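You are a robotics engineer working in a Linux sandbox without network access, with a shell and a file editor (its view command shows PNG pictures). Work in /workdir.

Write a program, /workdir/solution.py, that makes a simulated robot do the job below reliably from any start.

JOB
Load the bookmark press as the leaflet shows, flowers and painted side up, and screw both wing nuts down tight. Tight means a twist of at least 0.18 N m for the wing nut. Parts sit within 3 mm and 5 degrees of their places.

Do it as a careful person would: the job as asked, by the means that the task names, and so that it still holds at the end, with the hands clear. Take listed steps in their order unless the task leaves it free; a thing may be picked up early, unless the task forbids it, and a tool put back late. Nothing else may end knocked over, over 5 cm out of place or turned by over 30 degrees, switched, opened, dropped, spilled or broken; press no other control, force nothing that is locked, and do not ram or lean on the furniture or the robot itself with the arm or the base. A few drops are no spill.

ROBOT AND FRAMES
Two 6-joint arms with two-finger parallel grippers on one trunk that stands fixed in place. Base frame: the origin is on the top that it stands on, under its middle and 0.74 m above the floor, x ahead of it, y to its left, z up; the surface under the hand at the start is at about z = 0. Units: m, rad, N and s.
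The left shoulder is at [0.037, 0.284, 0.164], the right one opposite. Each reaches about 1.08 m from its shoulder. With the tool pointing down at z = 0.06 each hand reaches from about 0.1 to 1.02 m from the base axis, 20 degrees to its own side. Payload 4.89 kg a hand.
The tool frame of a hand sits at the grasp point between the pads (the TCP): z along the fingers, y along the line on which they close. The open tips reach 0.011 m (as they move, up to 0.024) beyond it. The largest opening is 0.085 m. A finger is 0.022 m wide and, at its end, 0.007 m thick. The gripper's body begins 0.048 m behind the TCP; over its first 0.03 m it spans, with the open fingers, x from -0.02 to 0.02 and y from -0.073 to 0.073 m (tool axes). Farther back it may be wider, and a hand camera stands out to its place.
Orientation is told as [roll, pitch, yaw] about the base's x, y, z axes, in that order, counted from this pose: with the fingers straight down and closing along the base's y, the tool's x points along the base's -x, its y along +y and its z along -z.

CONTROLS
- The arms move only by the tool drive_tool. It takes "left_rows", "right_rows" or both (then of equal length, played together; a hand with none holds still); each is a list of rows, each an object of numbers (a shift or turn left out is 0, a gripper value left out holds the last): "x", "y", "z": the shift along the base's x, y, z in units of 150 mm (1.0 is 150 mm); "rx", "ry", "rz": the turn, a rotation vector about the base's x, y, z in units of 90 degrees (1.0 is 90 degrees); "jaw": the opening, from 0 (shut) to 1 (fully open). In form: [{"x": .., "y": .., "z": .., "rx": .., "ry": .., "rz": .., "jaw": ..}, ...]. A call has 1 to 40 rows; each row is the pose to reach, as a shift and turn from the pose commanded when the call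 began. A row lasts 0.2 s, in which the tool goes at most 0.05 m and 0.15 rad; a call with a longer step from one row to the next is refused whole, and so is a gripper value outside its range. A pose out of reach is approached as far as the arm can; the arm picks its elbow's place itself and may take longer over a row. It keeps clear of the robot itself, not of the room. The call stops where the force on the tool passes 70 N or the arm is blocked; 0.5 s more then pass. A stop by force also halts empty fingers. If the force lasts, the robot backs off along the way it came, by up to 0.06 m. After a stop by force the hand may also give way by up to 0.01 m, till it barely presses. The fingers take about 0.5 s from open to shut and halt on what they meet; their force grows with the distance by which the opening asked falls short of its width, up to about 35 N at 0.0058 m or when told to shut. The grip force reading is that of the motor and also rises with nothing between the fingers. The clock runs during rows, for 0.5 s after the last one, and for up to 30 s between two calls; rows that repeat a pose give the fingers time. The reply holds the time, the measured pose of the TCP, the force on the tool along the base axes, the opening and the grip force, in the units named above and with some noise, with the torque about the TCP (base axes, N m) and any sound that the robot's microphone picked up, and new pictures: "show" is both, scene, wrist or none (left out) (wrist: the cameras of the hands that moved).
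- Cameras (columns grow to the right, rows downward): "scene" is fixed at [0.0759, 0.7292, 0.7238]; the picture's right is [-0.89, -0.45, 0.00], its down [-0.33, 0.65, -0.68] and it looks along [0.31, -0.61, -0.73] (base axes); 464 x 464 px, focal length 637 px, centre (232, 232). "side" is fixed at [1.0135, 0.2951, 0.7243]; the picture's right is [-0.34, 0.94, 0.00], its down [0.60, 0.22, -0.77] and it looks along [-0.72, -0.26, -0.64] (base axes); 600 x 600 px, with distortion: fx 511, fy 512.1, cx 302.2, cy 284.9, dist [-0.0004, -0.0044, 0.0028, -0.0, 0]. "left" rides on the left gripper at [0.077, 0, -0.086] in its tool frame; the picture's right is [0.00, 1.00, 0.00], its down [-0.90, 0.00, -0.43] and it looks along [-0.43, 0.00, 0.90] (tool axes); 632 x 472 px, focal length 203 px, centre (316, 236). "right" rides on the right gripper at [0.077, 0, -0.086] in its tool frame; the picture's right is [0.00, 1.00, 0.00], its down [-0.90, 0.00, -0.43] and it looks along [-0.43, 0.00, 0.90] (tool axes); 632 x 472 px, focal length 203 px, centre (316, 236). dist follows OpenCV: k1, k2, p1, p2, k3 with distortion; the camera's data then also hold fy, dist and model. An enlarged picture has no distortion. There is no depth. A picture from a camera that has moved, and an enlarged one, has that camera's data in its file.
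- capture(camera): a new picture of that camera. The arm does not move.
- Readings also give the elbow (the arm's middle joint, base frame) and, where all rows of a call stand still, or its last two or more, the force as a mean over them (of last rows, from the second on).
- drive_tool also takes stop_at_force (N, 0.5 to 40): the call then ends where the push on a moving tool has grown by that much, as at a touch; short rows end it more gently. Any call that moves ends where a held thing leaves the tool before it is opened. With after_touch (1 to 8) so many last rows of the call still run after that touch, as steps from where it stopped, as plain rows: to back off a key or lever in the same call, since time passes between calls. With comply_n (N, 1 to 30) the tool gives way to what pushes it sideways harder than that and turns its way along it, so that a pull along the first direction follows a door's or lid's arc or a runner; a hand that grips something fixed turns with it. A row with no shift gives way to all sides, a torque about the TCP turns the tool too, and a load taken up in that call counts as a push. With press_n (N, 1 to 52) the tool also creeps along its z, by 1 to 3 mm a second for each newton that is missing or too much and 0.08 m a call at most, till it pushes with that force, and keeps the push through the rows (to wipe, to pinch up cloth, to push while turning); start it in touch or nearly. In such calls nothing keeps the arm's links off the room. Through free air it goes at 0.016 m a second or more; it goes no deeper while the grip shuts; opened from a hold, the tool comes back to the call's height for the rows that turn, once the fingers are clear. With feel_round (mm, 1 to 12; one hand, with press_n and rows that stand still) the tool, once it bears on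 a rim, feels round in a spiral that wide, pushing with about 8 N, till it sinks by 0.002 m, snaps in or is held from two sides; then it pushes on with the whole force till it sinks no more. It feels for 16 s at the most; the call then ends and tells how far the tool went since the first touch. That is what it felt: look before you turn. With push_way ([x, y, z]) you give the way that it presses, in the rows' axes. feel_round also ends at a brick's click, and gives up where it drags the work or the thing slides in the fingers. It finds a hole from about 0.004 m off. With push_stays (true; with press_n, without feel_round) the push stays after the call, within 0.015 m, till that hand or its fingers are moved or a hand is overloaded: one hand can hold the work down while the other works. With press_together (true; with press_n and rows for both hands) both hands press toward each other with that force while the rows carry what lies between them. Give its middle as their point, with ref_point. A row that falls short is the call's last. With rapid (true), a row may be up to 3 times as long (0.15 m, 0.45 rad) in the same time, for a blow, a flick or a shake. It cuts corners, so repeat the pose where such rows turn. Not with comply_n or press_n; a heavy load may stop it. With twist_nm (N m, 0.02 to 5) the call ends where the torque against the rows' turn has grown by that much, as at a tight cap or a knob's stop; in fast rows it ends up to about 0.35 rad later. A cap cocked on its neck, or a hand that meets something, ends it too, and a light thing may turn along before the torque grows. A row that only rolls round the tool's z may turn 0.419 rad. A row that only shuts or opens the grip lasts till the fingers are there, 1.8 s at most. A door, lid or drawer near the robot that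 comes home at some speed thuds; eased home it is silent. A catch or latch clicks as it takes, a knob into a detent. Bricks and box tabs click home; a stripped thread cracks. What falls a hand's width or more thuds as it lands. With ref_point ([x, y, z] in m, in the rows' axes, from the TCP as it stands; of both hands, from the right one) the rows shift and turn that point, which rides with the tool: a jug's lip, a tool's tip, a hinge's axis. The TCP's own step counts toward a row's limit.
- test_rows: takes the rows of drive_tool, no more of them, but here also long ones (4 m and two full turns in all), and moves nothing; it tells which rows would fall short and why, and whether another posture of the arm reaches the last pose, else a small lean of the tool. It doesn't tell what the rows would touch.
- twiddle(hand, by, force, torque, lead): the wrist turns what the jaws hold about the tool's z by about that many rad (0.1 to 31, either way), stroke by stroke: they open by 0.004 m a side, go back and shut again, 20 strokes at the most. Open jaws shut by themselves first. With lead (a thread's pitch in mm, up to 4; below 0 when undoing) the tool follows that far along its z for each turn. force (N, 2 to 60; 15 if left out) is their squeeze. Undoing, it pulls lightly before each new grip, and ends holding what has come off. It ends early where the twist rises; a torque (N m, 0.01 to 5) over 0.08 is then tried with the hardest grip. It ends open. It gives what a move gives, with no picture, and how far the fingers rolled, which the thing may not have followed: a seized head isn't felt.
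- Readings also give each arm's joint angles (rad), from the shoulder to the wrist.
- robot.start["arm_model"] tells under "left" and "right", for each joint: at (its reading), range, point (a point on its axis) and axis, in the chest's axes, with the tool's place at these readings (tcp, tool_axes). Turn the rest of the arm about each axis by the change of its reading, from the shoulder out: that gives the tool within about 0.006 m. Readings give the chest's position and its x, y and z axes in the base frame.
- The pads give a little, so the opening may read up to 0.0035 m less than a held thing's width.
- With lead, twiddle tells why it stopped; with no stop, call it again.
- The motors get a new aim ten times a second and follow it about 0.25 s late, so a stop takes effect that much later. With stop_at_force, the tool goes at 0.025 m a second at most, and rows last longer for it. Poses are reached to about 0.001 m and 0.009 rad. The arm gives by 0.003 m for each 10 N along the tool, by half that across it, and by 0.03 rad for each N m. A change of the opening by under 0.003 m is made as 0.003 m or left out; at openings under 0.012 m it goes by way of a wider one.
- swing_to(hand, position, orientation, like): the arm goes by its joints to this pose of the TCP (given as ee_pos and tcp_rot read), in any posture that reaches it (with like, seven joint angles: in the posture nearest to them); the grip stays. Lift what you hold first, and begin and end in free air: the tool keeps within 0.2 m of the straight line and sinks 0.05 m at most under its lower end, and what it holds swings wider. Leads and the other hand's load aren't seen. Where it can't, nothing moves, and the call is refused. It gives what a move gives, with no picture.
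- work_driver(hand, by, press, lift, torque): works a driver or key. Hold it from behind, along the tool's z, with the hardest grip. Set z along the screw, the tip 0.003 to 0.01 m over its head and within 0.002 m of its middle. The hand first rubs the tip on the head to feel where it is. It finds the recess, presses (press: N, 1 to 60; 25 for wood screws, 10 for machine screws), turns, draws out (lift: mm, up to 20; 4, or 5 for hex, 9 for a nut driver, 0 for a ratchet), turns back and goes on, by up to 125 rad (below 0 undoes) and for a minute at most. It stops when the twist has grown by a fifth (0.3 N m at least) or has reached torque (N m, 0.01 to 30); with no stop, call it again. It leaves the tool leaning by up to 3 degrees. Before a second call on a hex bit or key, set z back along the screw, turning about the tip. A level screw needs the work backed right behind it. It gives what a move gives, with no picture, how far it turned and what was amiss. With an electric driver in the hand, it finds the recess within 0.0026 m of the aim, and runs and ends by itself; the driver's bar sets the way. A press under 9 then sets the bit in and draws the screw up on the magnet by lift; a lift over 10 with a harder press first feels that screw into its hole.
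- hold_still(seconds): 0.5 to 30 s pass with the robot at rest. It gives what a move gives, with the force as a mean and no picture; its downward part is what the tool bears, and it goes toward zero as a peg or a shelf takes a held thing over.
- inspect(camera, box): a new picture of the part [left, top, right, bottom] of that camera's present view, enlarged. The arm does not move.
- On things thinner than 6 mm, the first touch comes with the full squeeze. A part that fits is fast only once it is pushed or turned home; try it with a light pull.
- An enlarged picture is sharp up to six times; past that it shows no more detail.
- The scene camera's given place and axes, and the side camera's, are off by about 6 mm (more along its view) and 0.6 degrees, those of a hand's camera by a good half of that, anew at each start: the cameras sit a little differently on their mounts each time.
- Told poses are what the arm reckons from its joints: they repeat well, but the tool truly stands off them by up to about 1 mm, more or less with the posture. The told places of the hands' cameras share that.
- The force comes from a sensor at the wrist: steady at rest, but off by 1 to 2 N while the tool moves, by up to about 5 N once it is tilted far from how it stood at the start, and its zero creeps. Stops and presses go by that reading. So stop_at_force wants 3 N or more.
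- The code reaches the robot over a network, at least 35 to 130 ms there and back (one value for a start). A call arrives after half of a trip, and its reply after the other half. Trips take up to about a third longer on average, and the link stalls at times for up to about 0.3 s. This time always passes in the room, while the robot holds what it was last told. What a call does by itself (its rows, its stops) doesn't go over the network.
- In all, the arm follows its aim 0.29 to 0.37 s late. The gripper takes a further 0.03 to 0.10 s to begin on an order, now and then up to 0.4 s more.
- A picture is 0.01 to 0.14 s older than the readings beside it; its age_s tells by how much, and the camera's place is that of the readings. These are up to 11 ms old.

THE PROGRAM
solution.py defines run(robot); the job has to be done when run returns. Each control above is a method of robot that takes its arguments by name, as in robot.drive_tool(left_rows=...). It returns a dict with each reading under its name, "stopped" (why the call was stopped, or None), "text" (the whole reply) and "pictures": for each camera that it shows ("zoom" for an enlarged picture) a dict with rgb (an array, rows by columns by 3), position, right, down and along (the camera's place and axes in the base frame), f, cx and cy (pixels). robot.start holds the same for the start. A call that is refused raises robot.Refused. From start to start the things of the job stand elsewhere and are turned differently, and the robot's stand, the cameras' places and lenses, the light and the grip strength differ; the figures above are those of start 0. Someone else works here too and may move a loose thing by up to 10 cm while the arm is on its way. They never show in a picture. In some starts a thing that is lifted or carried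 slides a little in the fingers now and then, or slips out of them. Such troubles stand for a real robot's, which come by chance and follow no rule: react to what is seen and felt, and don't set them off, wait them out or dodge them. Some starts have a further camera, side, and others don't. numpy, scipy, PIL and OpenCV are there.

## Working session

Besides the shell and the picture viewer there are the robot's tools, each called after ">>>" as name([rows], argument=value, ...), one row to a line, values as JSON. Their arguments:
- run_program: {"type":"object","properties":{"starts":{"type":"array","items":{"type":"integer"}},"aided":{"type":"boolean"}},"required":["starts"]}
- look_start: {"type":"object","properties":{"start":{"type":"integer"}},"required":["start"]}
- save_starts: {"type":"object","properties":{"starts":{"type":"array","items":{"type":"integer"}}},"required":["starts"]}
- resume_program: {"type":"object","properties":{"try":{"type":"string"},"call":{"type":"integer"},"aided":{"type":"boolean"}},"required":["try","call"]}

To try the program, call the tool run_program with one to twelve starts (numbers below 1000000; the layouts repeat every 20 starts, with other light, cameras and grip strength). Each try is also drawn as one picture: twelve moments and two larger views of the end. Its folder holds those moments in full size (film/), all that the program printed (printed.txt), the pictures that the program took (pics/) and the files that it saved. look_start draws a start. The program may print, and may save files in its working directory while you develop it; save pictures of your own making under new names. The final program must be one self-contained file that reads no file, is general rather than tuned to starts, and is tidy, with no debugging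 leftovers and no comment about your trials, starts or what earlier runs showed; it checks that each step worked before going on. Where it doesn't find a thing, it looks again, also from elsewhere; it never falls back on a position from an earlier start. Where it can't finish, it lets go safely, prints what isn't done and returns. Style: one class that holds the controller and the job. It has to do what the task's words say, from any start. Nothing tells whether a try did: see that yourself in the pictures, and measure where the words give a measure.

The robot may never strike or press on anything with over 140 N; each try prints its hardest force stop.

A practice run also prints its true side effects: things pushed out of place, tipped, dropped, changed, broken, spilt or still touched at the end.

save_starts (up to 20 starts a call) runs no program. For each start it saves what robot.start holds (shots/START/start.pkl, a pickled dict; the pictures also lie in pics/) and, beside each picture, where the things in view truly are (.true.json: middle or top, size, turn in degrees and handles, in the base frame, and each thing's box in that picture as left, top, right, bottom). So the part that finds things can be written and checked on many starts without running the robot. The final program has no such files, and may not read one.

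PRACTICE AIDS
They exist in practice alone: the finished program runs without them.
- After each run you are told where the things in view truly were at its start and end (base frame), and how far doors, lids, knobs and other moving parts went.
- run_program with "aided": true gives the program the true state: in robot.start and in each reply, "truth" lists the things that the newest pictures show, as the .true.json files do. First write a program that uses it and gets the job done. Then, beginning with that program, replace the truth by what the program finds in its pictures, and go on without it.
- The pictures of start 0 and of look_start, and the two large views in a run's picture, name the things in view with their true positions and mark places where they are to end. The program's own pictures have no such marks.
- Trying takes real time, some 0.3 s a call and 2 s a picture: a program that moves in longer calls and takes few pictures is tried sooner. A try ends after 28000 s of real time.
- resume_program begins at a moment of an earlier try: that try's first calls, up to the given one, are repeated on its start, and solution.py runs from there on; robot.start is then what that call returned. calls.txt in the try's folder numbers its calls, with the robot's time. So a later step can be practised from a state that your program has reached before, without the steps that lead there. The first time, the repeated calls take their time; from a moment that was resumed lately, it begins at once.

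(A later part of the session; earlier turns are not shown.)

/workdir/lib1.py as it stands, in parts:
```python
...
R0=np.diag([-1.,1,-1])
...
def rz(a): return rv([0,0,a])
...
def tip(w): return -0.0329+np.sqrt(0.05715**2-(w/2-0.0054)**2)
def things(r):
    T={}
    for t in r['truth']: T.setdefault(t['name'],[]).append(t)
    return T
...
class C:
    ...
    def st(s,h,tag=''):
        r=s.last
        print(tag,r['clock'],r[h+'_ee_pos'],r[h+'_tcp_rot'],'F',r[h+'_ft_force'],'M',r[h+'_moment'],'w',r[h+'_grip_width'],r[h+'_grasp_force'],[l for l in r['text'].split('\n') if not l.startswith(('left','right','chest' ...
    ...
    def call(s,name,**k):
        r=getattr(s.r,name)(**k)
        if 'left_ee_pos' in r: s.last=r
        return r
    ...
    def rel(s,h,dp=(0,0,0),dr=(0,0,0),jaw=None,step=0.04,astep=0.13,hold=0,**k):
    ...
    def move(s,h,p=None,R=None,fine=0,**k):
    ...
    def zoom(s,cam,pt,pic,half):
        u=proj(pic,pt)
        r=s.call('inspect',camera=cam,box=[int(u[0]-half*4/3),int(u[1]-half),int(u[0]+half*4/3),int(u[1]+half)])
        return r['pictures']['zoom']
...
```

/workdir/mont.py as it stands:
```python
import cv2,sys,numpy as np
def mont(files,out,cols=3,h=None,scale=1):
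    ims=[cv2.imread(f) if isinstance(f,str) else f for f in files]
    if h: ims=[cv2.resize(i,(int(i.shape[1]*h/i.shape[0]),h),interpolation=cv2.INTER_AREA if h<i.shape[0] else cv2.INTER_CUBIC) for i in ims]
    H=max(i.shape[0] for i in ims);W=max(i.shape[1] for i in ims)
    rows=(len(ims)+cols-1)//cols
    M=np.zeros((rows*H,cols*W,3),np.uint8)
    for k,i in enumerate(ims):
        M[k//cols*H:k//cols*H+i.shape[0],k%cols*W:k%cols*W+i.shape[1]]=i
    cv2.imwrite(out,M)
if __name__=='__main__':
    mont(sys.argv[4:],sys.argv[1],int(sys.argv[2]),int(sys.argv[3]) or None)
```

View /workdir/v/b.png

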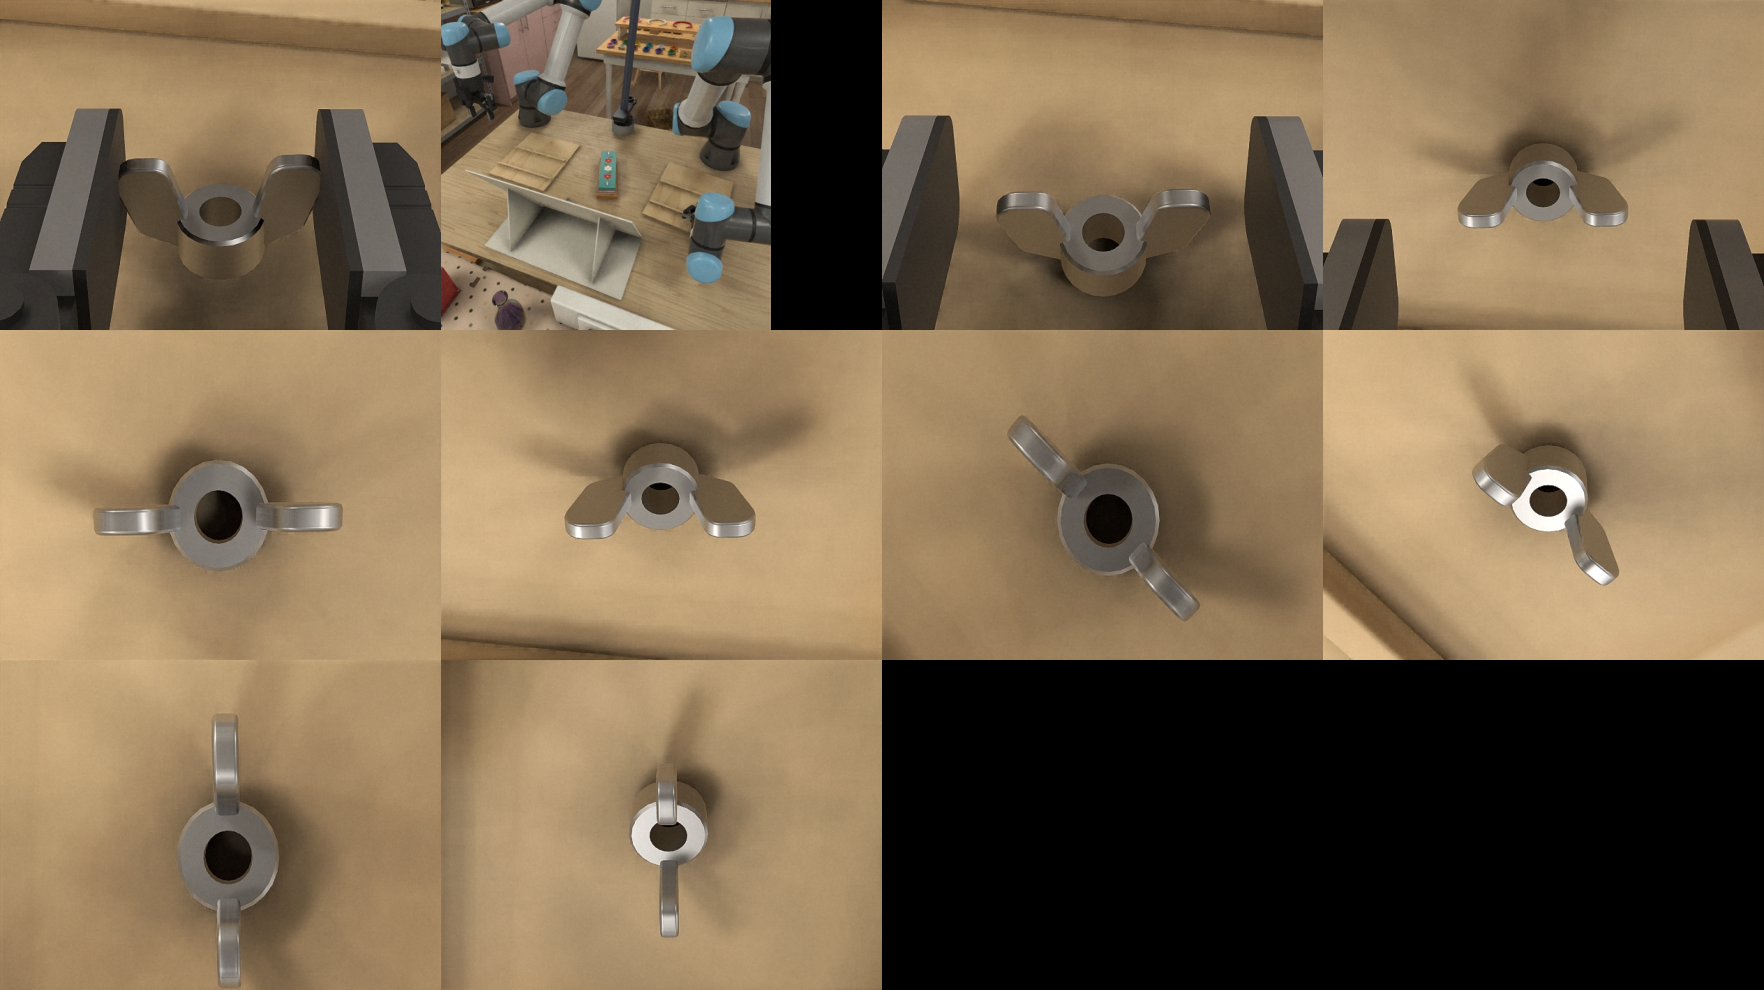

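```bash
cd /workdir; cat lib1.py > solution.py; cat >> solution.py <<'E'
def nuts(c,h):
    r=c.call('capture',camera=h)
    n=things(r).get('wing nut',[])
    print('NUTS',[(t['centre'],t['yaw'],t['tilt'],t['foot_top_z']) for t in n],[(t['centre'],t['yaw']) for t in things(r).get('bookmark press base',[])])
    return n,r['pictures'][h]
def run(robot):
    c=C(robot)
    h='left'
    n=np.array([0.359,0.39,0.009])
    R=rz(1*D)@R0
    c.move(h,[n[0],n[1],0.07],R,jaw=0.044)
    c.move(h,[n[0],n[1],n[2]+0.008+tip(0.032)],R,fine=3); c.st(h)
    c.move(h,jaw=0.02,hold=3); c.st(h)
    c.move(h,[n[0],n[1],0.12])
    B=np.array([0.3962,0.0681,0.063])
    R=rz(90*D)@R0
    c.move(h,[B[0],B[1],0.12],R)
    c.move(h,[B[0],B[1],B[2]+0.008+tip(0.032)+0.004],R,fine=3); c.st(h)
    _,pic=nuts(c,h); c.zoom(h,B+[0,0,0.008],pic,40)
    c.rel(h,[0,0,-0.012],stop_at_force=3,step=0.001); c.st(h,'down')
    _,pic=nuts(c,h); c.zoom(h,B+[0,0,0.008],pic,40)
    for i in range(3):
        c.rel(h,[0,0,0],[0,0,-np.pi/2],astep=0.3,press_n=4); c.st(h,'turn')
        nuts(c,h)
    c.move(h,jaw=0.042,hold=3); c.st(h,'open')
    _,pic=nuts(c,h); c.zoom(h,B+[0,0,0.008],pic,40)
    c.rel(h,[0,0,0],[0,0,np.pi],astep=0.4); c.st(h,'back')
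    r=c.call('twiddle',hand=h,by=6.28,lead=1.0,torque=0.25); c.st(h,'twiddle'); print(r['text'])
    _,pic=nuts(c,h); c.zoom(h,B+[0,0,0.008],pic,40)
E
```

```text
(no output)
```

>>> resume_program(try="008_start0", call=130, aided=true)

```text
start 0: the program ran to its end; ended at 213 s after 28 calls; force stops 0; side effects: none; picture: runs/009_start0/film.png
truly, at the start (base frame, m): bookmark press base middle [0.322, 0.044, 0.031], turned 18.0 degrees; corrugated card middle [0.337, 0.252, 0.021], turned -7.0 degrees; pansy blotter middle [0.345, -0.341, 0.022], turned -2.0 degrees; corrugated card middle [0.349, -0.257, 0.021], turned -2.0 degrees; daisy blotter middle [0.358, 0.419, 0.022], turned -7.0 degrees; corrugated card middle [0.348, 0.335, 0.021], turned -7.0 degrees; painted press board middle [0.352, -0.173, 0.025], turned -2.0 degrees; wing nut middle [0.48, 0.139, 0.007], turned -33.0 degrees; wing nut middle [0.472, -0.039, 0.007], turned -117.0 degrees; bookmark press leaflet middle [0.614, 0.014, 0.133], turned -91.0 degrees; blotter rest board middle [0.316, -0.256, 0.01], turned -92.0 degrees; card rest board middle [0.315, 0.34, 0.01], turned -97.0 degrees; brush washer plug middle [0.824, 0.2, 0.06], turned 90.0 degrees; bud vase middle [0.85, 0.0, 0.067], turned 0.0 degrees; lantern base middle [0.632, -0.36, -0.163], turned -90.0 degrees; paint tube middle [0.94, -0.07, 0.064], turned 80.0 degrees
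truly, at the end (base frame, m): bookmark press base middle [0.322, 0.046, 0.031], turned 16.0 degrees; corrugated card middle [0.322, 0.046, 0.022], turned 16.0 degrees; pansy blotter middle [0.322, 0.047, 0.026], turned 16.0 degrees; corrugated card middle [0.321, 0.046, 0.04], turned 16.0 degrees; daisy blotter middle [0.323, 0.046, 0.035], turned 16.0 degrees; corrugated card middle [0.323, 0.046, 0.031], turned 16.0 degrees; painted press board middle [0.322, 0.046, 0.048], turned 16.0 degrees; wing nut middle [0.397, 0.068, 0.067], turned 89.0 degrees; wing nut middle [0.472, -0.039, 0.007], turned -117.0 degrees; bookmark press leaflet middle [0.614, 0.014, 0.133], turned -91.0 degrees; blotter rest board middle [0.316, -0.256, 0.01], turned -92.0 degrees; card rest board middle [0.315, 0.34, 0.01], turned -97.0 degrees
 tool changed by as much as was asked; the commanded pose now lies on the row's line, as far along as the tool got"]
NUTS [([0.396, 0.069, 0.069], 0.0, 0, [0.06, 0.078]), ([0.472, -0.039, 0.007], -117.0, 90, [0.0, 0.014])] [([0.322, 0.045, 0.032], 18.0)]
turn 184.6 [0.3969, 0.0686, 0.0913] [-0.003, 0.0, -0.003] F [-1.5, 1.5, 5.3] M [-0.02, 0.01, 0.05] w 0.032 34.8 []
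NUTS [([0.396, 0.068, 0.069], -91.0, 0, [0.06, 0.078]), ([0.472, -0.039, 0.007], -117.0, 90, [0.0, 0.014])] [([0.322, 0.044, 0.031], 18.0)]
turn 186.6 [0.3965, 0.0682, 0.0912] [-0.003, -0.005, -1.576] F [0.7, -2.1, 3.0] M [-0.06, 0.02, 0.03] w 0.032 35.4 []
NUTS [([0.396, 0.069, 0.068], 179.0, 0, [0.059, 0.077]), ([0.472, -0.039, 0.007], -117.0, 90, [0.0, 0.014])] [([0.322, 0.045, 0.031], 18.0)]
turn 188.7 [0.3961, 0.0683, 0.0909] [-0.003, -0.002, 3.138] F [-0.5, 0.8, 3.2] M [-0.02, 0.03, 0.02] w 0.032 35.3 []
NUTS [([0.396, 0.068, 0.068], 89.0, 0, [0.059, 0.077]), ([0.472, -0.039, 0.007], -117.0, 90, [0.0, 0.014])] [([0.322, 0.045, 0.031], 18.0)]
open 190.4 [0.396, 0.0684, 0.0898] [0.003, 0.002, 3.138] F [-0.4, 0.1, 0.6] M [0.0, -0.04, -0.01] w 0.0428 0.0 []
NUTS [([0.396, 0.068, 0.068], 89.0, 0, [0.059, 0.077]), ([0.472, -0.039, 0.007], -117.0, 90, [0.0, 0.014])] [([0.322, 0.045, 0.031], 18.0)]
back 192.9 [0.3959, 0.0684, 0.0896] [0.003, -0.003, 0.0] F [-0.5, 0.2, 0.5] M [-0.03, -0.06, 0.02] w 0.0428 0.1 []
twiddle 212.8 [0.3966, 0.0681, 0.0889] [0.007, -0.003, -3.138] F [0.1, 0.1, 0.1] M [-0.01, 0.03, 0.0] w 0.0476 0.0 ['fingers rolled: 6.283', 'strokes: 3']
clock: 212.8
left_ee_pos: [0.3966, 0.0681, 0.0889]
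left_tcp_rot: [0.007, -0.003, -3.138]
left_ft_force: [0.1, 0.1, 0.1]
left_mean force: [0.13, 0.33, -0.14]
left_moment: [-0.01, 0.03, 0.0]
left_grip_width: 0.0476
left_grasp_force: 0.0
left_joint angles: [0.525, 0.161, 0.0, 2.112, 2.272, 1.562, -2.613]
left_elbow: [0.115, 0.38, 0.5841]
right_ee_pos: [0.3596, -0.4198, 0.2]
right_tcp_rot: [0.0, 0.001, 0.004]
right_ft_force: [0.1, 0.5, -0.3]
right_mean force: [-0.05, 0.45, 0.01]
right_moment: [-0.06, 0.03, 0.02]
right_grip_width: 0.07
right_grasp_force: 0.0
right_joint angles: [-0.461, -0.525, 0.0, 2.327, 1.799, 1.573, -0.464]
right_elbow: [-0.1281, -0.3189, 0.5321]
chest position: [-0.0001, 0.0002, 0.1638]
chest axes: [[1.0, 0.0, 0.0], [0.0, 1.0, 0.0], [0.0, 0.0, 1.0]]
fingers rolled: 6.283
strokes: 3
NUTS [([0.397, 0.068, 0.067], 89.0, 0, [0.058, 0.076]), ([0.472, -0.039, 0.007], -117.0, 90, [0.0, 0.014])] [([0.322, 0.046, 0.031], 16.0)]
```

```bash
cd /workdir; cut -c1-400 runs/009_start0/printed.txt | head -40; python3 mont.py v/b.png 4 330 $(ls runs/009_start0/pics/*.png | grep -v -e 000_ | grep -e zoom -e side| tail -n 4); tail -13 runs/009_start0/calls.txt
```

```text
 172.4 [0.359, 0.3902, 0.0408] [0.0, 0.0, 0.018] F [0.1, 0.6, -0.2] M [-0.06, 0.02, -0.01] w 0.0436 0.0 []
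 174.1 [0.359, 0.3902, 0.0408] [0.0, 0.0, 0.018] F [0.4, 0.5, 0.0] M [-0.06, 0.07, -0.02] w 0.032 34.7 []
 180.1 [0.3963, 0.0683, 0.0981] [0.002, -0.002, 1.571] F [0.2, -0.1, -0.2] M [0.02, 0.04, -0.02] w 0.032 35.2 []
NUTS [([0.396, 0.068, 0.075], 0.0, 1, [0.066, 0.085]), ([0.472, -0.039, 0.007], -117.0, 90, [0.0, 0.014])] [([0.322, 0.044, 0.031], 18.0)]
down 182.5 [0.3965, 0.069, 0.0918] [0.0, -0.002, 1.571] F [-0.7, 1.3, 0.0] M [-0.06, -0.11, 0.0] w 0.032 34.9 ["stopped in row 8 (left hand): the force on the tool changed by as much as was asked; the commanded pose now lies on the row's line, as far along as the tool got"]
NUTS [([0.396, 0.069, 0.069], 0.0, 0, [0.06, 0.078]), ([0.472, -0.039, 0.007], -117.0, 90, [0.0, 0.014])] [([0.322, 0.045, 0.032], 18.0)]
turn 184.6 [0.3969, 0.0686, 0.0913] [-0.003, 0.0, -0.003] F [-1.5, 1.5, 5.3] M [-0.02, 0.01, 0.05] w 0.032 34.8 []
NUTS [([0.396, 0.068, 0.069], -91.0, 0, [0.06, 0.078]), ([0.472, -0.039, 0.007], -117.0, 90, [0.0, 0.014])] [([0.322, 0.044, 0.031], 18.0)]
turn 186.6 [0.3965, 0.0682, 0.0912] [-0.003, -0.005, -1.576] F [0.7, -2.1, 3.0] M [-0.06, 0.02, 0.03] w 0.032 35.4 []
NUTS [([0.396, 0.069, 0.068], 179.0, 0, [0.059, 0.077]), ([0.472, -0.039, 0.007], -117.0, 90, [0.0, 0.014])] [([0.322, 0.045, 0.031], 18.0)]
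turn 188.7 [0.3961, 0.0683, 0.0909] [-0.003, -0.002, 3.138] F [-0.5, 0.8, 3.2] M [-0.02, 0.03, 0.02] w 0.032 35.3 []
NUTS [([0.396, 0.068, 0.068], 89.0, 0, [0.059, 0.077]), ([0.472, -0.039, 0.007], -117.0, 90, [0.0, 0.014])] [([0.322, 0.045, 0.031], 18.0)]
open 190.4 [0.396, 0.0684, 0.0898] [0.003, 0.002, 3.138] F [-0.4, 0.1, 0.6] M [0.0, -0.04, -0.01] w 0.0428 0.0 []
NUTS [([0.396, 0.068, 0.068], 89.0, 0, [0.059, 0.077]), ([0.472, -0.039, 0.007], -117.0, 90, [0.0, 0.014])] [([0.322, 0.045, 0.031], 18.0)]
back 192.9 [0.3959, 0.0684, 0.0896] [0.003, -0.003, 0.0] F [-0.5, 0.2, 0.5] M [-0.03, -0.06, 0.02] w 0.0428 0.1 []
twiddle 212.8 [0.3966, 0.0681, 0.0889] [0.007, -0.003, -3.138] F [0.1, 0.1, 0.1] M [-0.01, 0.03, 0.0] w 0.0476 0.0 ['fingers rolled: 6.283', 'strokes: 3']
clock: 212.8
left_ee_pos: [0.3966, 0.0681, 0.0889]
left_tcp_rot: [0.007, -0.003, -3.138]
left_ft_force: [0.1, 0.1, 0.1]
left_mean force: [0.13, 0.33, -0.14]
left_moment: [-0.01, 0.03, 0.0]
left_grip_width: 0.0476
left_grasp_force: 0.0
left_joint angles: [0.525, 0.161, 0.0, 2.112, 2.272, 1.562, -2.613]
left_elbow: [0.115, 0.38, 0.5841]
right_ee_pos: [0.3596, -0.4198, 0.2]
right_tcp_rot: [0.0, 0.001, 0.004]
right_ft_force: [0.1, 0.5, -0.3]
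right_mean force: [-0.05, 0.45, 0.01]
right_moment: [-0.06, 0.03, 0.02]
right_grip_width: 0.07
right_grasp_force: 0.0
right_joint angles: [-0.461, -0.525, 0.0, 2.327, 1.799, 1.573, -0.464]
right_elbow: [-0.1281, -0.3189, 0.5321]
chest position: [-0.0001, 0.0002, 0.1638]
chest axes: [[1.0, 0.0, 0.0], [0.0, 1.0, 0.0], [0.0, 0.0, 1.0]]
fingers rolled: 6.283
strokes: 3
NUTS [([0.397, 0.068, 0.067], 89.0, 0, [0.058, 0.076]), ([0.472, -0.039, 0.007], -117.0, 90, [0.0, 0.014])] [([0.322, 0.046, 0.031], 16.0)]
146 184.6 s drive_tool
147 184.7 s capture
148 186.6 s drive_tool
149 186.7 s capture
150 188.7 s drive_tool
151 188.7 s capture
152 190.4 s drive_tool
153 190.5 s capture
154 190.6 s inspect
155 192.9 s drive_tool
156 212.8 s twiddle
157 212.9 s capture
158 213.0 s inspect
```

View /workdir/v/b.png

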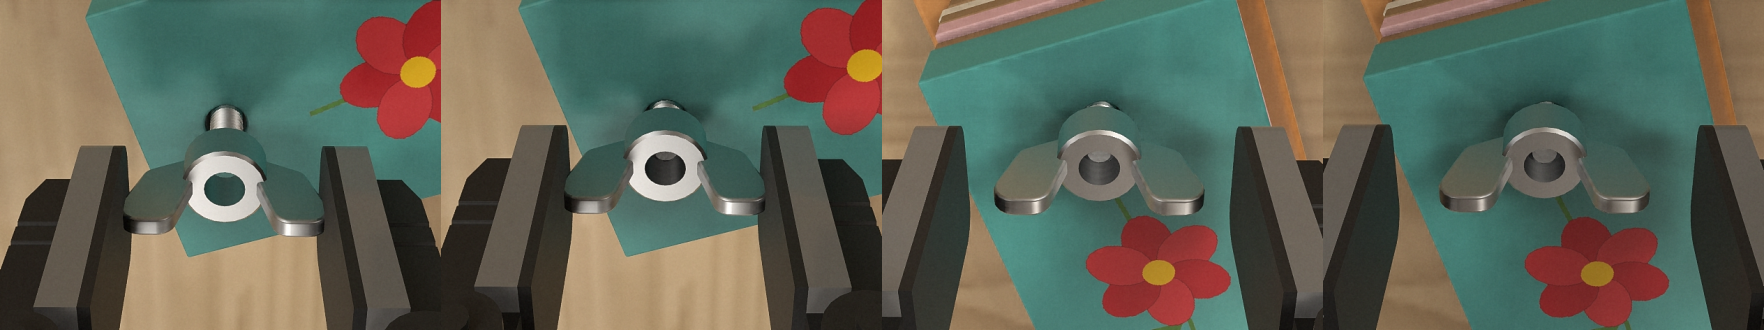

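```bash
cd /workdir; cat lib1.py > solution.py; cat >> solution.py <<'E'
def nuts(c,h):
    r=c.call('capture',camera=h)
    n=things(r).get('wing nut',[])
    print('NUTS',[(t['centre'],t['yaw'],t['tilt'],t['foot_top_z']) for t in n][:1],[(t['centre'],t['yaw']) for t in things(r).get('bookmark press base',[])],[t['foot_top_z'] for t in things(r).get('painted press board',[])])
    return n,r['pictures'][h]
def run(robot):
    c=C(robot)
    h='left'
    B=np.array([0.3966,0.0682,0.0889])
    c.rel(h,[0,0,0],[0,0,np.pi],astep=0.4)
    for i in range(6):
        c.move(h,jaw=0.02,hold=1)
        c.rel(h,[0,0,-0.0005],[0,0,-np.pi],astep=0.3,twist_nm=0.1); c.st(h,'turn')
        c.move(h,jaw=0.042,hold=1)
        nuts(c,h)
        c.rel(h,[0,0,0],[0,0,np.pi],astep=0.4)
    c.move(h,jaw=0.02,hold=1)
    c.st(h,'zero')
    for i in range(15):
        c.rel(h,[0,0,-0.0005/15],[0,0,-np.pi/15]); c.st(h,'t%d'%i)
    nuts(c,h)
    c.move(h,jaw=0.042,hold=1)
    c.rel(h,[0,0,0],[0,0,np.pi],astep=0.4)
    c.move(h,jaw=0.02,hold=1)
    c.st(h,'zero')
    for i in range(15):
        c.rel(h,[0,0,0],[0,0,-np.pi/30]); c.st(h,'u%d'%i)
        if i%3==2: nuts(c,h)
E
```

```text
(no output)
```

>>> resume_program(try="009_start0", call=156, aided=true)

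```text
start 0: the program ran to its end; ended at 301 s after 71 calls; force stops 0; side effects: fp nut0 is still touched; picture: runs/010_start0/film.png
truly, at the start (base frame, m): bookmark press base middle [0.322, 0.044, 0.031], turned 18.0 degrees; corrugated card middle [0.337, 0.252, 0.021], turned -7.0 degrees; pansy blotter middle [0.345, -0.341, 0.022], turned -2.0 degrees; corrugated card middle [0.349, -0.257, 0.021], turned -2.0 degrees; daisy blotter middle [0.358, 0.419, 0.022], turned -7.0 degrees; corrugated card middle [0.348, 0.335, 0.021], turned -7.0 degrees; painted press board middle [0.352, -0.173, 0.025], turned -2.0 degrees; wing nut middle [0.48, 0.139, 0.007], turned -33.0 degrees; wing nut middle [0.472, -0.039, 0.007], turned -117.0 degrees; bookmark press leaflet middle [0.614, 0.014, 0.133], turned -91.0 degrees; blotter rest board middle [0.316, -0.256, 0.01], turned -92.0 degrees; card rest board middle [0.315, 0.34, 0.01], turned -97.0 degrees; brush washer plug middle [0.824, 0.2, 0.06], turned 90.0 degrees; bud vase middle [0.85, 0.0, 0.067], turned 0.0 degrees; lantern base middle [0.632, -0.36, -0.163], turned -90.0 degrees; paint tube middle [0.94, -0.07, 0.064], turned 80.0 degrees
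truly, at the end (base frame, m): bookmark press base middle [0.323, 0.046, 0.031], turned 17.0 degrees; corrugated card middle [0.323, 0.046, 0.022], turned 17.0 degrees; pansy blotter middle [0.323, 0.047, 0.026], turned 17.0 degrees; corrugated card middle [0.322, 0.046, 0.04], turned 17.0 degrees; daisy blotter middle [0.324, 0.046, 0.035], turned 18.0 degrees; corrugated card middle [0.323, 0.046, 0.031], turned 18.0 degrees; painted press board middle [0.322, 0.047, 0.048], turned 17.0 degrees; wing nut middle [0.397, 0.069, 0.064], turned -180.0 degrees; wing nut middle [0.472, -0.039, 0.007], turned -117.0 degrees; bookmark press leaflet middle [0.614, 0.014, 0.133], turned -91.0 degrees; blotter rest board middle [0.316, -0.256, 0.01], turned -92.0 degrees; card rest board middle [0.315, 0.34, 0.01], turned -97.0 degrees
.05, 0.01] w 0.032 35.4 []
NUTS [([0.397, 0.069, 0.064], -90.0, 0, [0.055, 0.073])] [([0.322, 0.045, 0.031], 17.0)] [[0.042, 0.054]]
zero 286.5 [0.3972, 0.0689, 0.0866] [0.002, 0.003, 0.009] F [0.2, 0.2, 0.4] M [-0.08, -0.02, 0.03] w 0.032 34.8 []
u0 287.4 [0.3972, 0.0688, 0.0866] [0.002, 0.003, -0.094] F [-0.5, -0.2, -0.2] M [-0.03, -0.08, 0.01] w 0.032 34.7 []
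u1 288.3 [0.3972, 0.0687, 0.0866] [0.002, 0.003, -0.199] F [0.1, 0.0, -0.1] M [-0.06, 0.02, 0.02] w 0.032 35.2 []
u2 289.2 [0.3972, 0.0686, 0.0866] [0.002, 0.003, -0.304] F [-0.1, 0.0, 0.0] M [-0.05, 0.01, 0.02] w 0.032 35.2 []
NUTS [([0.397, 0.069, 0.064], -108.0, 0, [0.055, 0.073])] [([0.322, 0.045, 0.031], 17.0)] [[0.042, 0.054]]
u3 290.2 [0.3972, 0.0686, 0.0865] [0.002, 0.003, -0.408] F [-0.5, 0.2, 0.3] M [-0.07, -0.03, 0.03] w 0.032 35.6 []
u4 291.1 [0.3971, 0.0685, 0.0865] [0.002, 0.004, -0.513] F [-0.4, -0.1, 0.1] M [-0.02, -0.02, 0.03] w 0.032 34.8 []
u5 292.0 [0.3971, 0.0684, 0.0865] [0.002, 0.004, -0.621] F [-0.3, -0.1, 0.3] M [-0.02, 0.0, 0.03] w 0.032 34.6 []
NUTS [([0.397, 0.069, 0.064], -126.0, 0, [0.055, 0.073])] [([0.322, 0.045, 0.031], 17.0)] [[0.042, 0.054]]
u6 293.0 [0.397, 0.0684, 0.0865] [0.002, 0.004, -0.724] F [0.1, 0.0, 0.0] M [-0.04, 0.06, 0.01] w 0.032 34.4 []
u7 293.9 [0.397, 0.0683, 0.0865] [0.002, 0.004, -0.827] F [-0.5, 0.5, 0.0] M [-0.1, -0.02, 0.03] w 0.032 34.6 []
u8 294.8 [0.397, 0.0681, 0.0863] [0.002, 0.004, -0.93] F [-1.0, 0.1, 0.3] M [-0.05, -0.09, 0.03] w 0.032 34.7 []
NUTS [([0.397, 0.069, 0.064], -144.0, 0, [0.055, 0.073])] [([0.322, 0.045, 0.031], 17.0)] [[0.042, 0.054]]
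u9 295.8 [0.3969, 0.0681, 0.0862] [0.002, 0.004, -1.037] F [-0.5, -0.1, 0.2] M [-0.01, 0.01, 0.02] w 0.032 34.5 []
u10 296.7 [0.3969, 0.0681, 0.0862] [0.002, 0.003, -1.141] F [-0.6, -0.2, 0.0] M [0.01, 0.01, 0.03] w 0.032 34.8 []
u11 297.6 [0.3968, 0.068, 0.0862] [0.002, 0.003, -1.246] F [-0.8, 0.2, -0.1] M [-0.04, -0.03, 0.03] w 0.032 34.6 []
NUTS [([0.397, 0.069, 0.064], -162.0, 0, [0.055, 0.073])] [([0.322, 0.045, 0.031], 17.0)] [[0.042, 0.054]]
u12 298.6 [0.3971, 0.0683, 0.0862] [0.002, 0.004, -1.351] F [-1.2, -0.3, 0.2] M [-0.02, 0.0, 0.04] w 0.032 34.4 []
u13 299.5 [0.397, 0.0683, 0.0862] [0.002, 0.004, -1.456] F [-0.7, -0.4, 0.0] M [0.05, 0.0, 0.02] w 0.032 34.6 []
u14 300.4 [0.3969, 0.0682, 0.0862] [0.002, 0.003, -1.561] F [-0.5, 0.4, 0.0] M [-0.05, 0.03, 0.02] w 0.032 34.8 []
NUTS [([0.397, 0.069, 0.064], -180.0, 0, [0.055, 0.073])] [([0.323, 0.046, 0.031], 17.0)] [[0.042, 0.054]]
```

```bash
cd /workdir; cut -c1-300 runs/010_start0/printed.txt | head -32;  tail -50 runs/010_start0/calls.txt | head -14
```

```text
turn 219.5 [0.3971, 0.0686, 0.0893] [0.005, -0.003, -3.134] F [0.1, 0.4, 0.4] M [-0.09, -0.01, 0.01] w 0.032 34.9 []
NUTS [([0.397, 0.069, 0.067], -90.0, 0, [0.058, 0.076])] [([0.323, 0.045, 0.031], 17.0)] [[0.042, 0.054]]
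turn 227.4 [0.3969, 0.0689, 0.0888] [0.005, 0.002, -3.136] F [0.0, -0.1, 0.1] M [0.04, 0.04, 0.02] w 0.032 34.9 []
NUTS [([0.397, 0.069, 0.067], 90.0, 0, [0.058, 0.076])] [([0.323, 0.045, 0.031], 18.0)] [[0.042, 0.054]]
turn 235.3 [0.3971, 0.0691, 0.0884] [0.004, -0.003, -3.137] F [0.4, 0.3, 0.1] M [-0.06, 0.04, 0.02] w 0.032 34.7 []
NUTS [([0.397, 0.069, 0.066], -90.0, 0, [0.057, 0.075])] [([0.323, 0.045, 0.031], 18.0)] [[0.042, 0.054]]
turn 243.6 [0.397, 0.0692, 0.0879] [0.005, 0.0, -3.131] F [0.0, 0.1, 0.4] M [0.0, 0.04, 0.03] w 0.032 34.6 []
NUTS [([0.397, 0.069, 0.066], 90.0, 0, [0.057, 0.075])] [([0.323, 0.045, 0.031], 18.0)] [[0.042, 0.054]]
turn 251.5 [0.3969, 0.0689, 0.0873] [0.009, 0.002, -3.136] F [-0.5, 0.4, 0.0] M [0.0, -0.02, 0.02] w 0.032 34.3 []
NUTS [([0.397, 0.069, 0.065], -90.0, 0, [0.056, 0.074])] [([0.323, 0.045, 0.031], 18.0)] [[0.042, 0.054]]
turn 259.8 [0.3977, 0.0688, 0.087] [0.007, 0.0, -3.135] F [0.4, -0.1, 0.6] M [0.0, 0.06, 0.01] w 0.032 34.9 []
NUTS [([0.397, 0.069, 0.065], 90.0, 0, [0.056, 0.074])] [([0.323, 0.045, 0.031], 18.0)] [[0.042, 0.054]]
zero 264.8 [0.3968, 0.0685, 0.0868] [0.003, -0.002, 0.007] F [0.3, 0.5, 0.4] M [0.02, -0.01, 0.01] w 0.032 34.6 []
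t0 265.9 [0.3968, 0.0686, 0.0867] [0.004, -0.001, -0.204] F [-0.2, 0.7, -0.2] M [-0.04, -0.02, 0.03] w 0.032 35.0 []
t1 266.9 [0.3968, 0.0687, 0.0867] [0.004, -0.002, -0.412] F [0.1, 0.4, 0.0] M [-0.01, 0.01, 0.01] w 0.032 34.5 []
t2 268.0 [0.3968, 0.0688, 0.0867] [0.004, -0.002, -0.616] F [-0.4, 0.3, -0.1] M [0.0, -0.06, 0.03] w 0.032 34.6 []
t3 269.1 [0.3969, 0.0689, 0.0866] [0.004, -0.002, -0.829] F [0.0, 0.3, -0.2] M [-0.01, 0.0, 0.03] w 0.032 35.4 []
t4 270.2 [0.397, 0.0691, 0.0865] [0.004, -0.002, -1.042] F [0.1, 0.6, 0.2] M [-0.06, 0.0, 0.01] w 0.032 34.9 []
t5 271.3 [0.3971, 0.0691, 0.0865] [0.004, -0.002, -1.246] F [0.4, 0.4, 0.0] M [-0.05, 0.06, 0.05] w 0.032 35.2 []
t6 272.4 [0.3972, 0.0692, 0.0864] [0.003, -0.002, -1.459] F [0.1, -0.1, 0.0] M [0.0, 0.01, 0.03] w 0.032 34.9 []
t7 273.5 [0.3973, 0.0692, 0.0864] [0.003, -0.002, -1.667] F [0.1, -0.3, 0.1] M [0.06, 0.0, 0.02] w 0.032 34.7 []
t8 274.6 [0.3971, 0.0689, 0.0864] [0.003, -0.002, -1.874] F [-0.1, 0.5, 0.5] M [-0.09, -0.03, 0.02] w 0.032 34.5 []
t9 275.8 [0.3972, 0.0688, 0.0863] [0.004, -0.002, -2.089] F [0.0, 0.0, -0.7] M [-0.01, -0.01, 0.02] w 0.032 35.1 []
t10 276.8 [0.3973, 0.0688, 0.0863] [0.004, -0.002, -2.295] F [0.0, 0.4, 0.4] M [-0.07, 0.01, 0.02] w 0.032 34.7 []
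t11 277.9 [0.3974, 0.0687, 0.0863] [0.003, -0.002, -2.503] F [0.1, -0.2, -0.3] M [0.0, 0.0, 0.03] w 0.032 35.4 []
t12 279.0 [0.3975, 0.0686, 0.0862] [0.003, -0.002, -2.712] F [-0.2, -0.2, 0.0] M [0.0, -0.03, 0.03] w 0.032 34.6 []
t13 280.2 [0.3975, 0.0685, 0.0866] [0.003, -0.002, -2.922] F [-0.1, -0.2, 0.0] M [-0.04, -0.02, 0.01] w 0.032 34.4 []
t14 281.3 [0.3971, 0.0689, 0.0866] [0.004, -0.002, -3.134] F [2.7, 0.4, 0.1] M [0.04, 0.05, 0.01] w 0.032 35.4 []
NUTS [([0.397, 0.069, 0.064], -90.0, 0, [0.055, 0.073])] [([0.322, 0.045, 0.031], 17.0)] [[0.042, 0.054]]
zero 286.5 [0.3972, 0.0689, 0.0866] [0.002, 0.003, 0.009] F [0.2, 0.2, 0.4] M [-0.08, -0.02, 0.03] w 0.032 34.8 []
u0 287.4 [0.3972, 0.0688, 0.0866] [0.002, 0.003, -0.094] F [-0.5, -0.2, -0.2] M [-0.03, -0.08, 0.01] w 0.032 34.7 []
u1 288.3 [0.3972, 0.0687, 0.0866] [0.002, 0.003, -0.199] F [0.1, 0.0, -0.1] M [-0.06, 0.02, 0.02] w 0.032 35.2 []
178 248.6 s drive_tool
179 251.5 s drive_tool
180 252.8 s drive_tool
181 252.9 s capture
182 255.2 s drive_tool
183 256.5 s drive_tool
184 259.8 s drive_tool
185 261.1 s drive_tool
186 261.1 s capture
187 263.4 s drive_tool
188 264.8 s drive_tool
189 265.9 s drive_tool
190 266.9 s drive_tool
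191 268.0 s drive_tool
```

```bash
cd /workdir; cat lib1.py > solution.py; cat >> solution.py <<'E'
def nuts(c,h):
    r=c.call('capture',camera=h)
    n=things(r).get('wing nut',[])
    print('NUTS',[(t['centre'],t['yaw'],t['tilt'],t['foot_top_z']) for t in n][:1],[(t['centre'],t['yaw']) for t in things(r).get('bookmark press base',[])],[t['foot_top_z'] for t in things(r).get('painted press board',[])])
    return n,r['pictures'][h]
def run(robot):
    c=C(robot)
    h='left'
    c.move(h,jaw=0.042,hold=1)
    c.rel(h,[0,0,0],[0,0,np.pi],astep=0.4)
    c.move(h,jaw=0.02,hold=1)
    c.st(h,'zero')
    k=0
    for i in range(30):
        r=c.rel(h,[0,0,-0.00002],[0,0,-0.15]); print(i,r[h+'_tcp_rot'][2],r[h+'_moment'][2],r[h+'_ft_force'])
        if r[h+'_moment'][2]>0.08: 
            nuts(c,h); k+=1
            if k==3: break
    nuts(c,h)
E
```

```text
(no output)
```

>>> resume_program(try="010_start0", call=226, aided=true)

```text
start 0: the program ran to its end; ended at 339 s after 34 calls; force stops 0; side effects: fp nut0 is still touched; picture: runs/011_start0/film.png
truly, at the start (base frame, m): bookmark press base middle [0.322, 0.044, 0.031], turned 18.0 degrees; corrugated card middle [0.337, 0.252, 0.021], turned -7.0 degrees; pansy blotter middle [0.345, -0.341, 0.022], turned -2.0 degrees; corrugated card middle [0.349, -0.257, 0.021], turned -2.0 degrees; daisy blotter middle [0.358, 0.419, 0.022], turned -7.0 degrees; corrugated card middle [0.348, 0.335, 0.021], turned -7.0 degrees; painted press board middle [0.352, -0.173, 0.025], turned -2.0 degrees; wing nut middle [0.48, 0.139, 0.007], turned -33.0 degrees; wing nut middle [0.472, -0.039, 0.007], turned -117.0 degrees; bookmark press leaflet middle [0.614, 0.014, 0.133], turned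 -91.0 degrees; blotter rest board middle [0.316, -0.256, 0.01], turned -92.0 degrees; card rest board middle [0.315, 0.34, 0.01], turned -97.0 degrees; brush washer plug middle [0.824, 0.2, 0.06], turned 90.0 degrees; bud vase middle [0.85, 0.0, 0.067], turned 0.0 degrees; lantern base middle [0.632, -0.36, -0.163], turned -90.0 degrees; paint tube middle [0.94, -0.07, 0.064], turned 80.0 degrees
truly, at the end (base frame, m): bookmark press base middle [0.322, 0.045, 0.032], turned 17.0 degrees; corrugated card middle [0.322, 0.046, 0.023], turned 17.0 degrees; pansy blotter middle [0.322, 0.046, 0.027], turned 17.0 degrees; corrugated card middle [0.321, 0.045, 0.04], turned 17.0 degrees; daisy blotter middle [0.323, 0.046, 0.036], turned 17.0 degrees; corrugated card middle [0.323, 0.046, 0.031], turned 17.0 degrees; painted press board middle [0.322, 0.046, 0.048], turned 17.0 degrees; wing nut middle [0.396, 0.068, 0.064], turned -77.0 degrees; wing nut middle [0.472, -0.039, 0.007], turned -117.0 degrees; bookmark press leaflet middle [0.614, 0.014, 0.133], turned -91.0 degrees; blotter rest board middle [0.316, -0.256, 0.01], turned -92.0 degrees; card rest board middle [0.315, 0.34, 0.01], turned -97.0 degrees
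zero 305.3 [0.3969, 0.0685, 0.0866] [0.005, 0.003, 1.58] F [0.2, 0.8, 0.8] M [-0.01, 0.02, 0.02] w 0.032 34.9 []
0 1.429 0.04 [-0.4, 0.1, 0.5]
1 1.279 0.03 [-0.5, 0.0, -0.1]
2 1.127 0.03 [-0.7, -0.3, 0.6]
3 0.983 0.01 [-0.3, 0.2, 0.0]
4 0.829 0.03 [-0.7, -0.3, 0.7]
5 0.683 0.03 [-0.3, 0.0, -0.2]
6 0.525 0.03 [-0.2, 0.2, 0.3]
7 0.38 0.01 [-0.2, 0.1, 0.3]
8 0.232 0.02 [-0.6, 0.8, 0.5]
9 0.08 0.05 [0.0, 0.4, 0.0]
10 -0.071 0.04 [-0.1, 0.3, 0.2]
11 -0.218 0.02 [-0.4, 0.0, 0.1]
12 -0.372 0.01 [-0.3, 0.0, -0.2]
13 -0.52 0.05 [-0.1, 0.4, 0.3]
14 -0.667 0.02 [-0.1, 0.3, 0.1]
15 -0.82 0.02 [0.4, 0.4, 0.2]
16 -0.968 0.03 [-0.6, 0.0, 0.0]
17 -1.117 0.03 [-0.2, -0.3, 0.1]
18 -1.265 0.03 [-0.1, -0.2, 0.5]
19 -1.424 0.03 [-0.1, -0.3, -0.1]
20 -1.57 0.0 [-0.6, -0.1, -0.3]
21 -1.718 0.03 [0.3, -0.5, 0.4]
22 -1.871 0.01 [-0.3, -0.9, 0.0]
23 -2.017 0.03 [0.0, -0.3, -0.6]
24 -2.168 0.03 [-0.9, -0.7, 0.0]
25 -2.318 0.04 [-0.7, -0.7, 0.4]
26 -2.473 0.03 [-0.4, -0.6, 0.3]
27 -2.62 0.03 [0.7, -0.2, 0.4]
28 -2.768 0.01 [-0.7, -0.6, 0.0]
29 -2.918 0.03 [-0.9, -0.6, 0.3]
NUTS [([0.396, 0.068, 0.064], -77.0, 0, [0.055, 0.073])] [([0.322, 0.045, 0.032], 17.0)] [[0.042, 0.055]]
```

```bash
cd /workdir; tail -12 runs/011_start0/calls.txt | head -14
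```

```text
249 327.3 s drive_tool
250 328.4 s drive_tool
251 329.5 s drive_tool
252 331.5 s drive_tool
253 332.6 s drive_tool
254 333.6 s drive_tool
255 334.7 s drive_tool
256 335.9 s drive_tool
257 337.1 s drive_tool
258 338.1 s drive_tool
259 339.2 s drive_tool
260 339.3 s capture
```

```bash
cd /workdir; python3 - <<'E'
s=open('solution.py').read()
s=s.replace("c.rel(h,[0,0,0],[0,0,np.pi],astep=0.4)","c.rel(h,[0,0,0],[0,0,np.pi],astep=0.4)").replace("-0.00002]","-0.00004]").replace("range(30)","range(24)")
open('solution.py','w').write(s)
E
```

```text
(no output)
```

>>> resume_program(try="011_start0", call=259, aided=true)

```text
start 0: the program ran to its end; ended at 372 s after 29 calls; force stops 0; side effects: fp nut0 is still touched; picture: runs/012_start0/film.png
truly, at the start (base frame, m): bookmark press base middle [0.322, 0.044, 0.031], turned 18.0 degrees; corrugated card middle [0.337, 0.252, 0.021], turned -7.0 degrees; pansy blotter middle [0.345, -0.341, 0.022], turned -2.0 degrees; corrugated card middle [0.349, -0.257, 0.021], turned -2.0 degrees; daisy blotter middle [0.358, 0.419, 0.022], turned -7.0 degrees; corrugated card middle [0.348, 0.335, 0.021], turned -7.0 degrees; painted press board middle [0.352, -0.173, 0.025], turned -2.0 degrees; wing nut middle [0.48, 0.139, 0.007], turned -33.0 degrees; wing nut middle [0.472, -0.039, 0.007], turned -117.0 degrees; bookmark press leaflet middle [0.614, 0.014, 0.133], turned -91.0 degrees; blotter rest board middle [0.316, -0.256, 0.01], turned -92.0 degrees; card rest board middle [0.315, 0.34, 0.01], turned -97.0 degrees; brush washer plug middle [0.824, 0.2, 0.06], turned 90.0 degrees; bud vase middle [0.85, 0.0, 0.067], turned 0.0 degrees; lantern base middle [0.632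, -0.36, -0.163], turned -90.0 degrees; paint tube middle [0.94, -0.07, 0.064], turned 80.0 degrees
truly, at the end (base frame, m): bookmark press base middle [0.322, 0.046, 0.031], turned 17.0 degrees; corrugated card middle [0.323, 0.046, 0.022], turned 17.0 degrees; pansy blotter middle [0.322, 0.047, 0.026], turned 17.0 degrees; corrugated card middle [0.322, 0.046, 0.04], turned 17.0 degrees; daisy blotter middle [0.323, 0.046, 0.035], turned 17.0 degrees; corrugated card middle [0.323, 0.046, 0.031], turned 17.0 degrees; painted press board middle [0.322, 0.047, 0.048], turned 17.0 degrees; wing nut middle [0.397, 0.068, 0.063], turned 77.0 degrees; wing nut middle [0.472, -0.039, 0.007], turned -117.0 degrees; bookmark press leaflet middle [0.614, 0.014, 0.133], turned -91.0 degrees; blotter rest board middle [0.316, -0.256, 0.01], turned -92.0 degrees; card rest board middle [0.315, 0.34, 0.01], turned -97.0 degrees
zero 345.0 [0.3971, 0.0683, 0.088] [0.009, 0.0, 0.218] F [0.1, 0.3, 2.4] M [0.04, 0.06, 0.03] w 0.032 35.0 []
0 0.079 0.04 [-0.1, 0.1, 3.3]
1 -0.075 0.05 [-0.4, 0.2, 2.6]
2 -0.229 0.04 [-0.5, 0.1, 3.1]
3 -0.373 0.02 [-1.0, 0.5, 3.4]
4 -0.526 0.03 [-1.6, 0.1, 3.3]
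5 -0.674 0.04 [-1.0, 0.3, 3.2]
6 -0.831 0.02 [-0.8, 0.5, 3.1]
7 -0.974 0.03 [-0.9, 0.7, 2.9]
8 -1.129 0.03 [-1.4, 1.0, 2.9]
9 -1.272 0.03 [-1.4, 0.3, 3.1]
10 -1.424 0.03 [-1.3, 0.8, 3.4]
11 -1.58 0.02 [-1.8, 1.2, 3.1]
12 -1.723 0.02 [-1.0, 0.8, 3.0]
13 -1.876 0.03 [-1.4, 0.9, 3.5]
14 -2.025 0.03 [-4.0, 0.2, 3.2]
15 -2.175 0.02 [-1.6, 0.6, 3.1]
16 -2.328 0.04 [-0.9, 0.5, 3.6]
17 -2.477 0.03 [-1.4, 0.5, 3.8]
18 -2.625 0.04 [-0.8, 0.5, 3.6]
19 -2.773 0.04 [-1.6, 0.8, 3.0]
20 -2.923 0.04 [-0.8, 0.6, 3.0]
21 -3.077 0.04 [-1.0, 0.7, 3.1]
22 3.056 0.08 [-1.3, 1.0, 3.3]
23 2.908 0.11 [-1.6, 0.7, 3.9]
NUTS [([0.397, 0.068, 0.063], 77.0, 0, [0.054, 0.072])] [([0.322, 0.046, 0.031], 17.0)] [[0.042, 0.054]]
NUTS [([0.397, 0.068, 0.063], 77.0, 0, [0.054, 0.072])] [([0.322, 0.046, 0.031], 17.0)] [[0.042, 0.054]]
```

```bash
cd /workdir; cat lib1.py > solution.py; cat >> solution.py <<'E'
def nuts(c,h):
    r=c.call('capture',camera=h)
    n=things(r).get('wing nut',[])
    print('NUTS',[(t['centre'],t['yaw'],t['tilt'],t['foot_top_z']) for t in n][:1],[(t['centre'],t['yaw']) for t in things(r).get('bookmark press base',[])],[t['foot_top_z'] for t in things(r).get('painted press board',[])])
    return n,r['pictures'][h]
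def run(robot):
    c=C(robot)
    h='left'
    c.move(h,jaw=0.042,hold=1)
    c.rel(h,[0,0,0],[0,0,np.pi],astep=0.4)
    c.rel(h,[0,0,0],[0,0,np.pi],astep=0.4)
    c.move(h,jaw=0.02,hold=1)
    c.st(h,'zero')
    for i in range(5):
        r=c.rel(h,[0,0,-0.00002],[0,0,-0.1]); print(i,r[h+'_tcp_rot'][2],r[h+'_moment'][2],r[h+'_ft_force'])
    nuts(c,h)
    for i in range(24):
        r=c.rel(h,[0,0,0],[0,0,-0.15],press_n=20); print(i,r[h+'_tcp_rot'][2],r[h+'_moment'][2],r[h+'_ft_force'],[l for l in r['text'].split('\n') if not l.startswith(('left','right','chest','clock'))])
        if i%3==2: nuts(c,h)
    c.move(h,jaw=0.042,hold=1)
    nuts(c,h)
E
```

```text
(no output)
```

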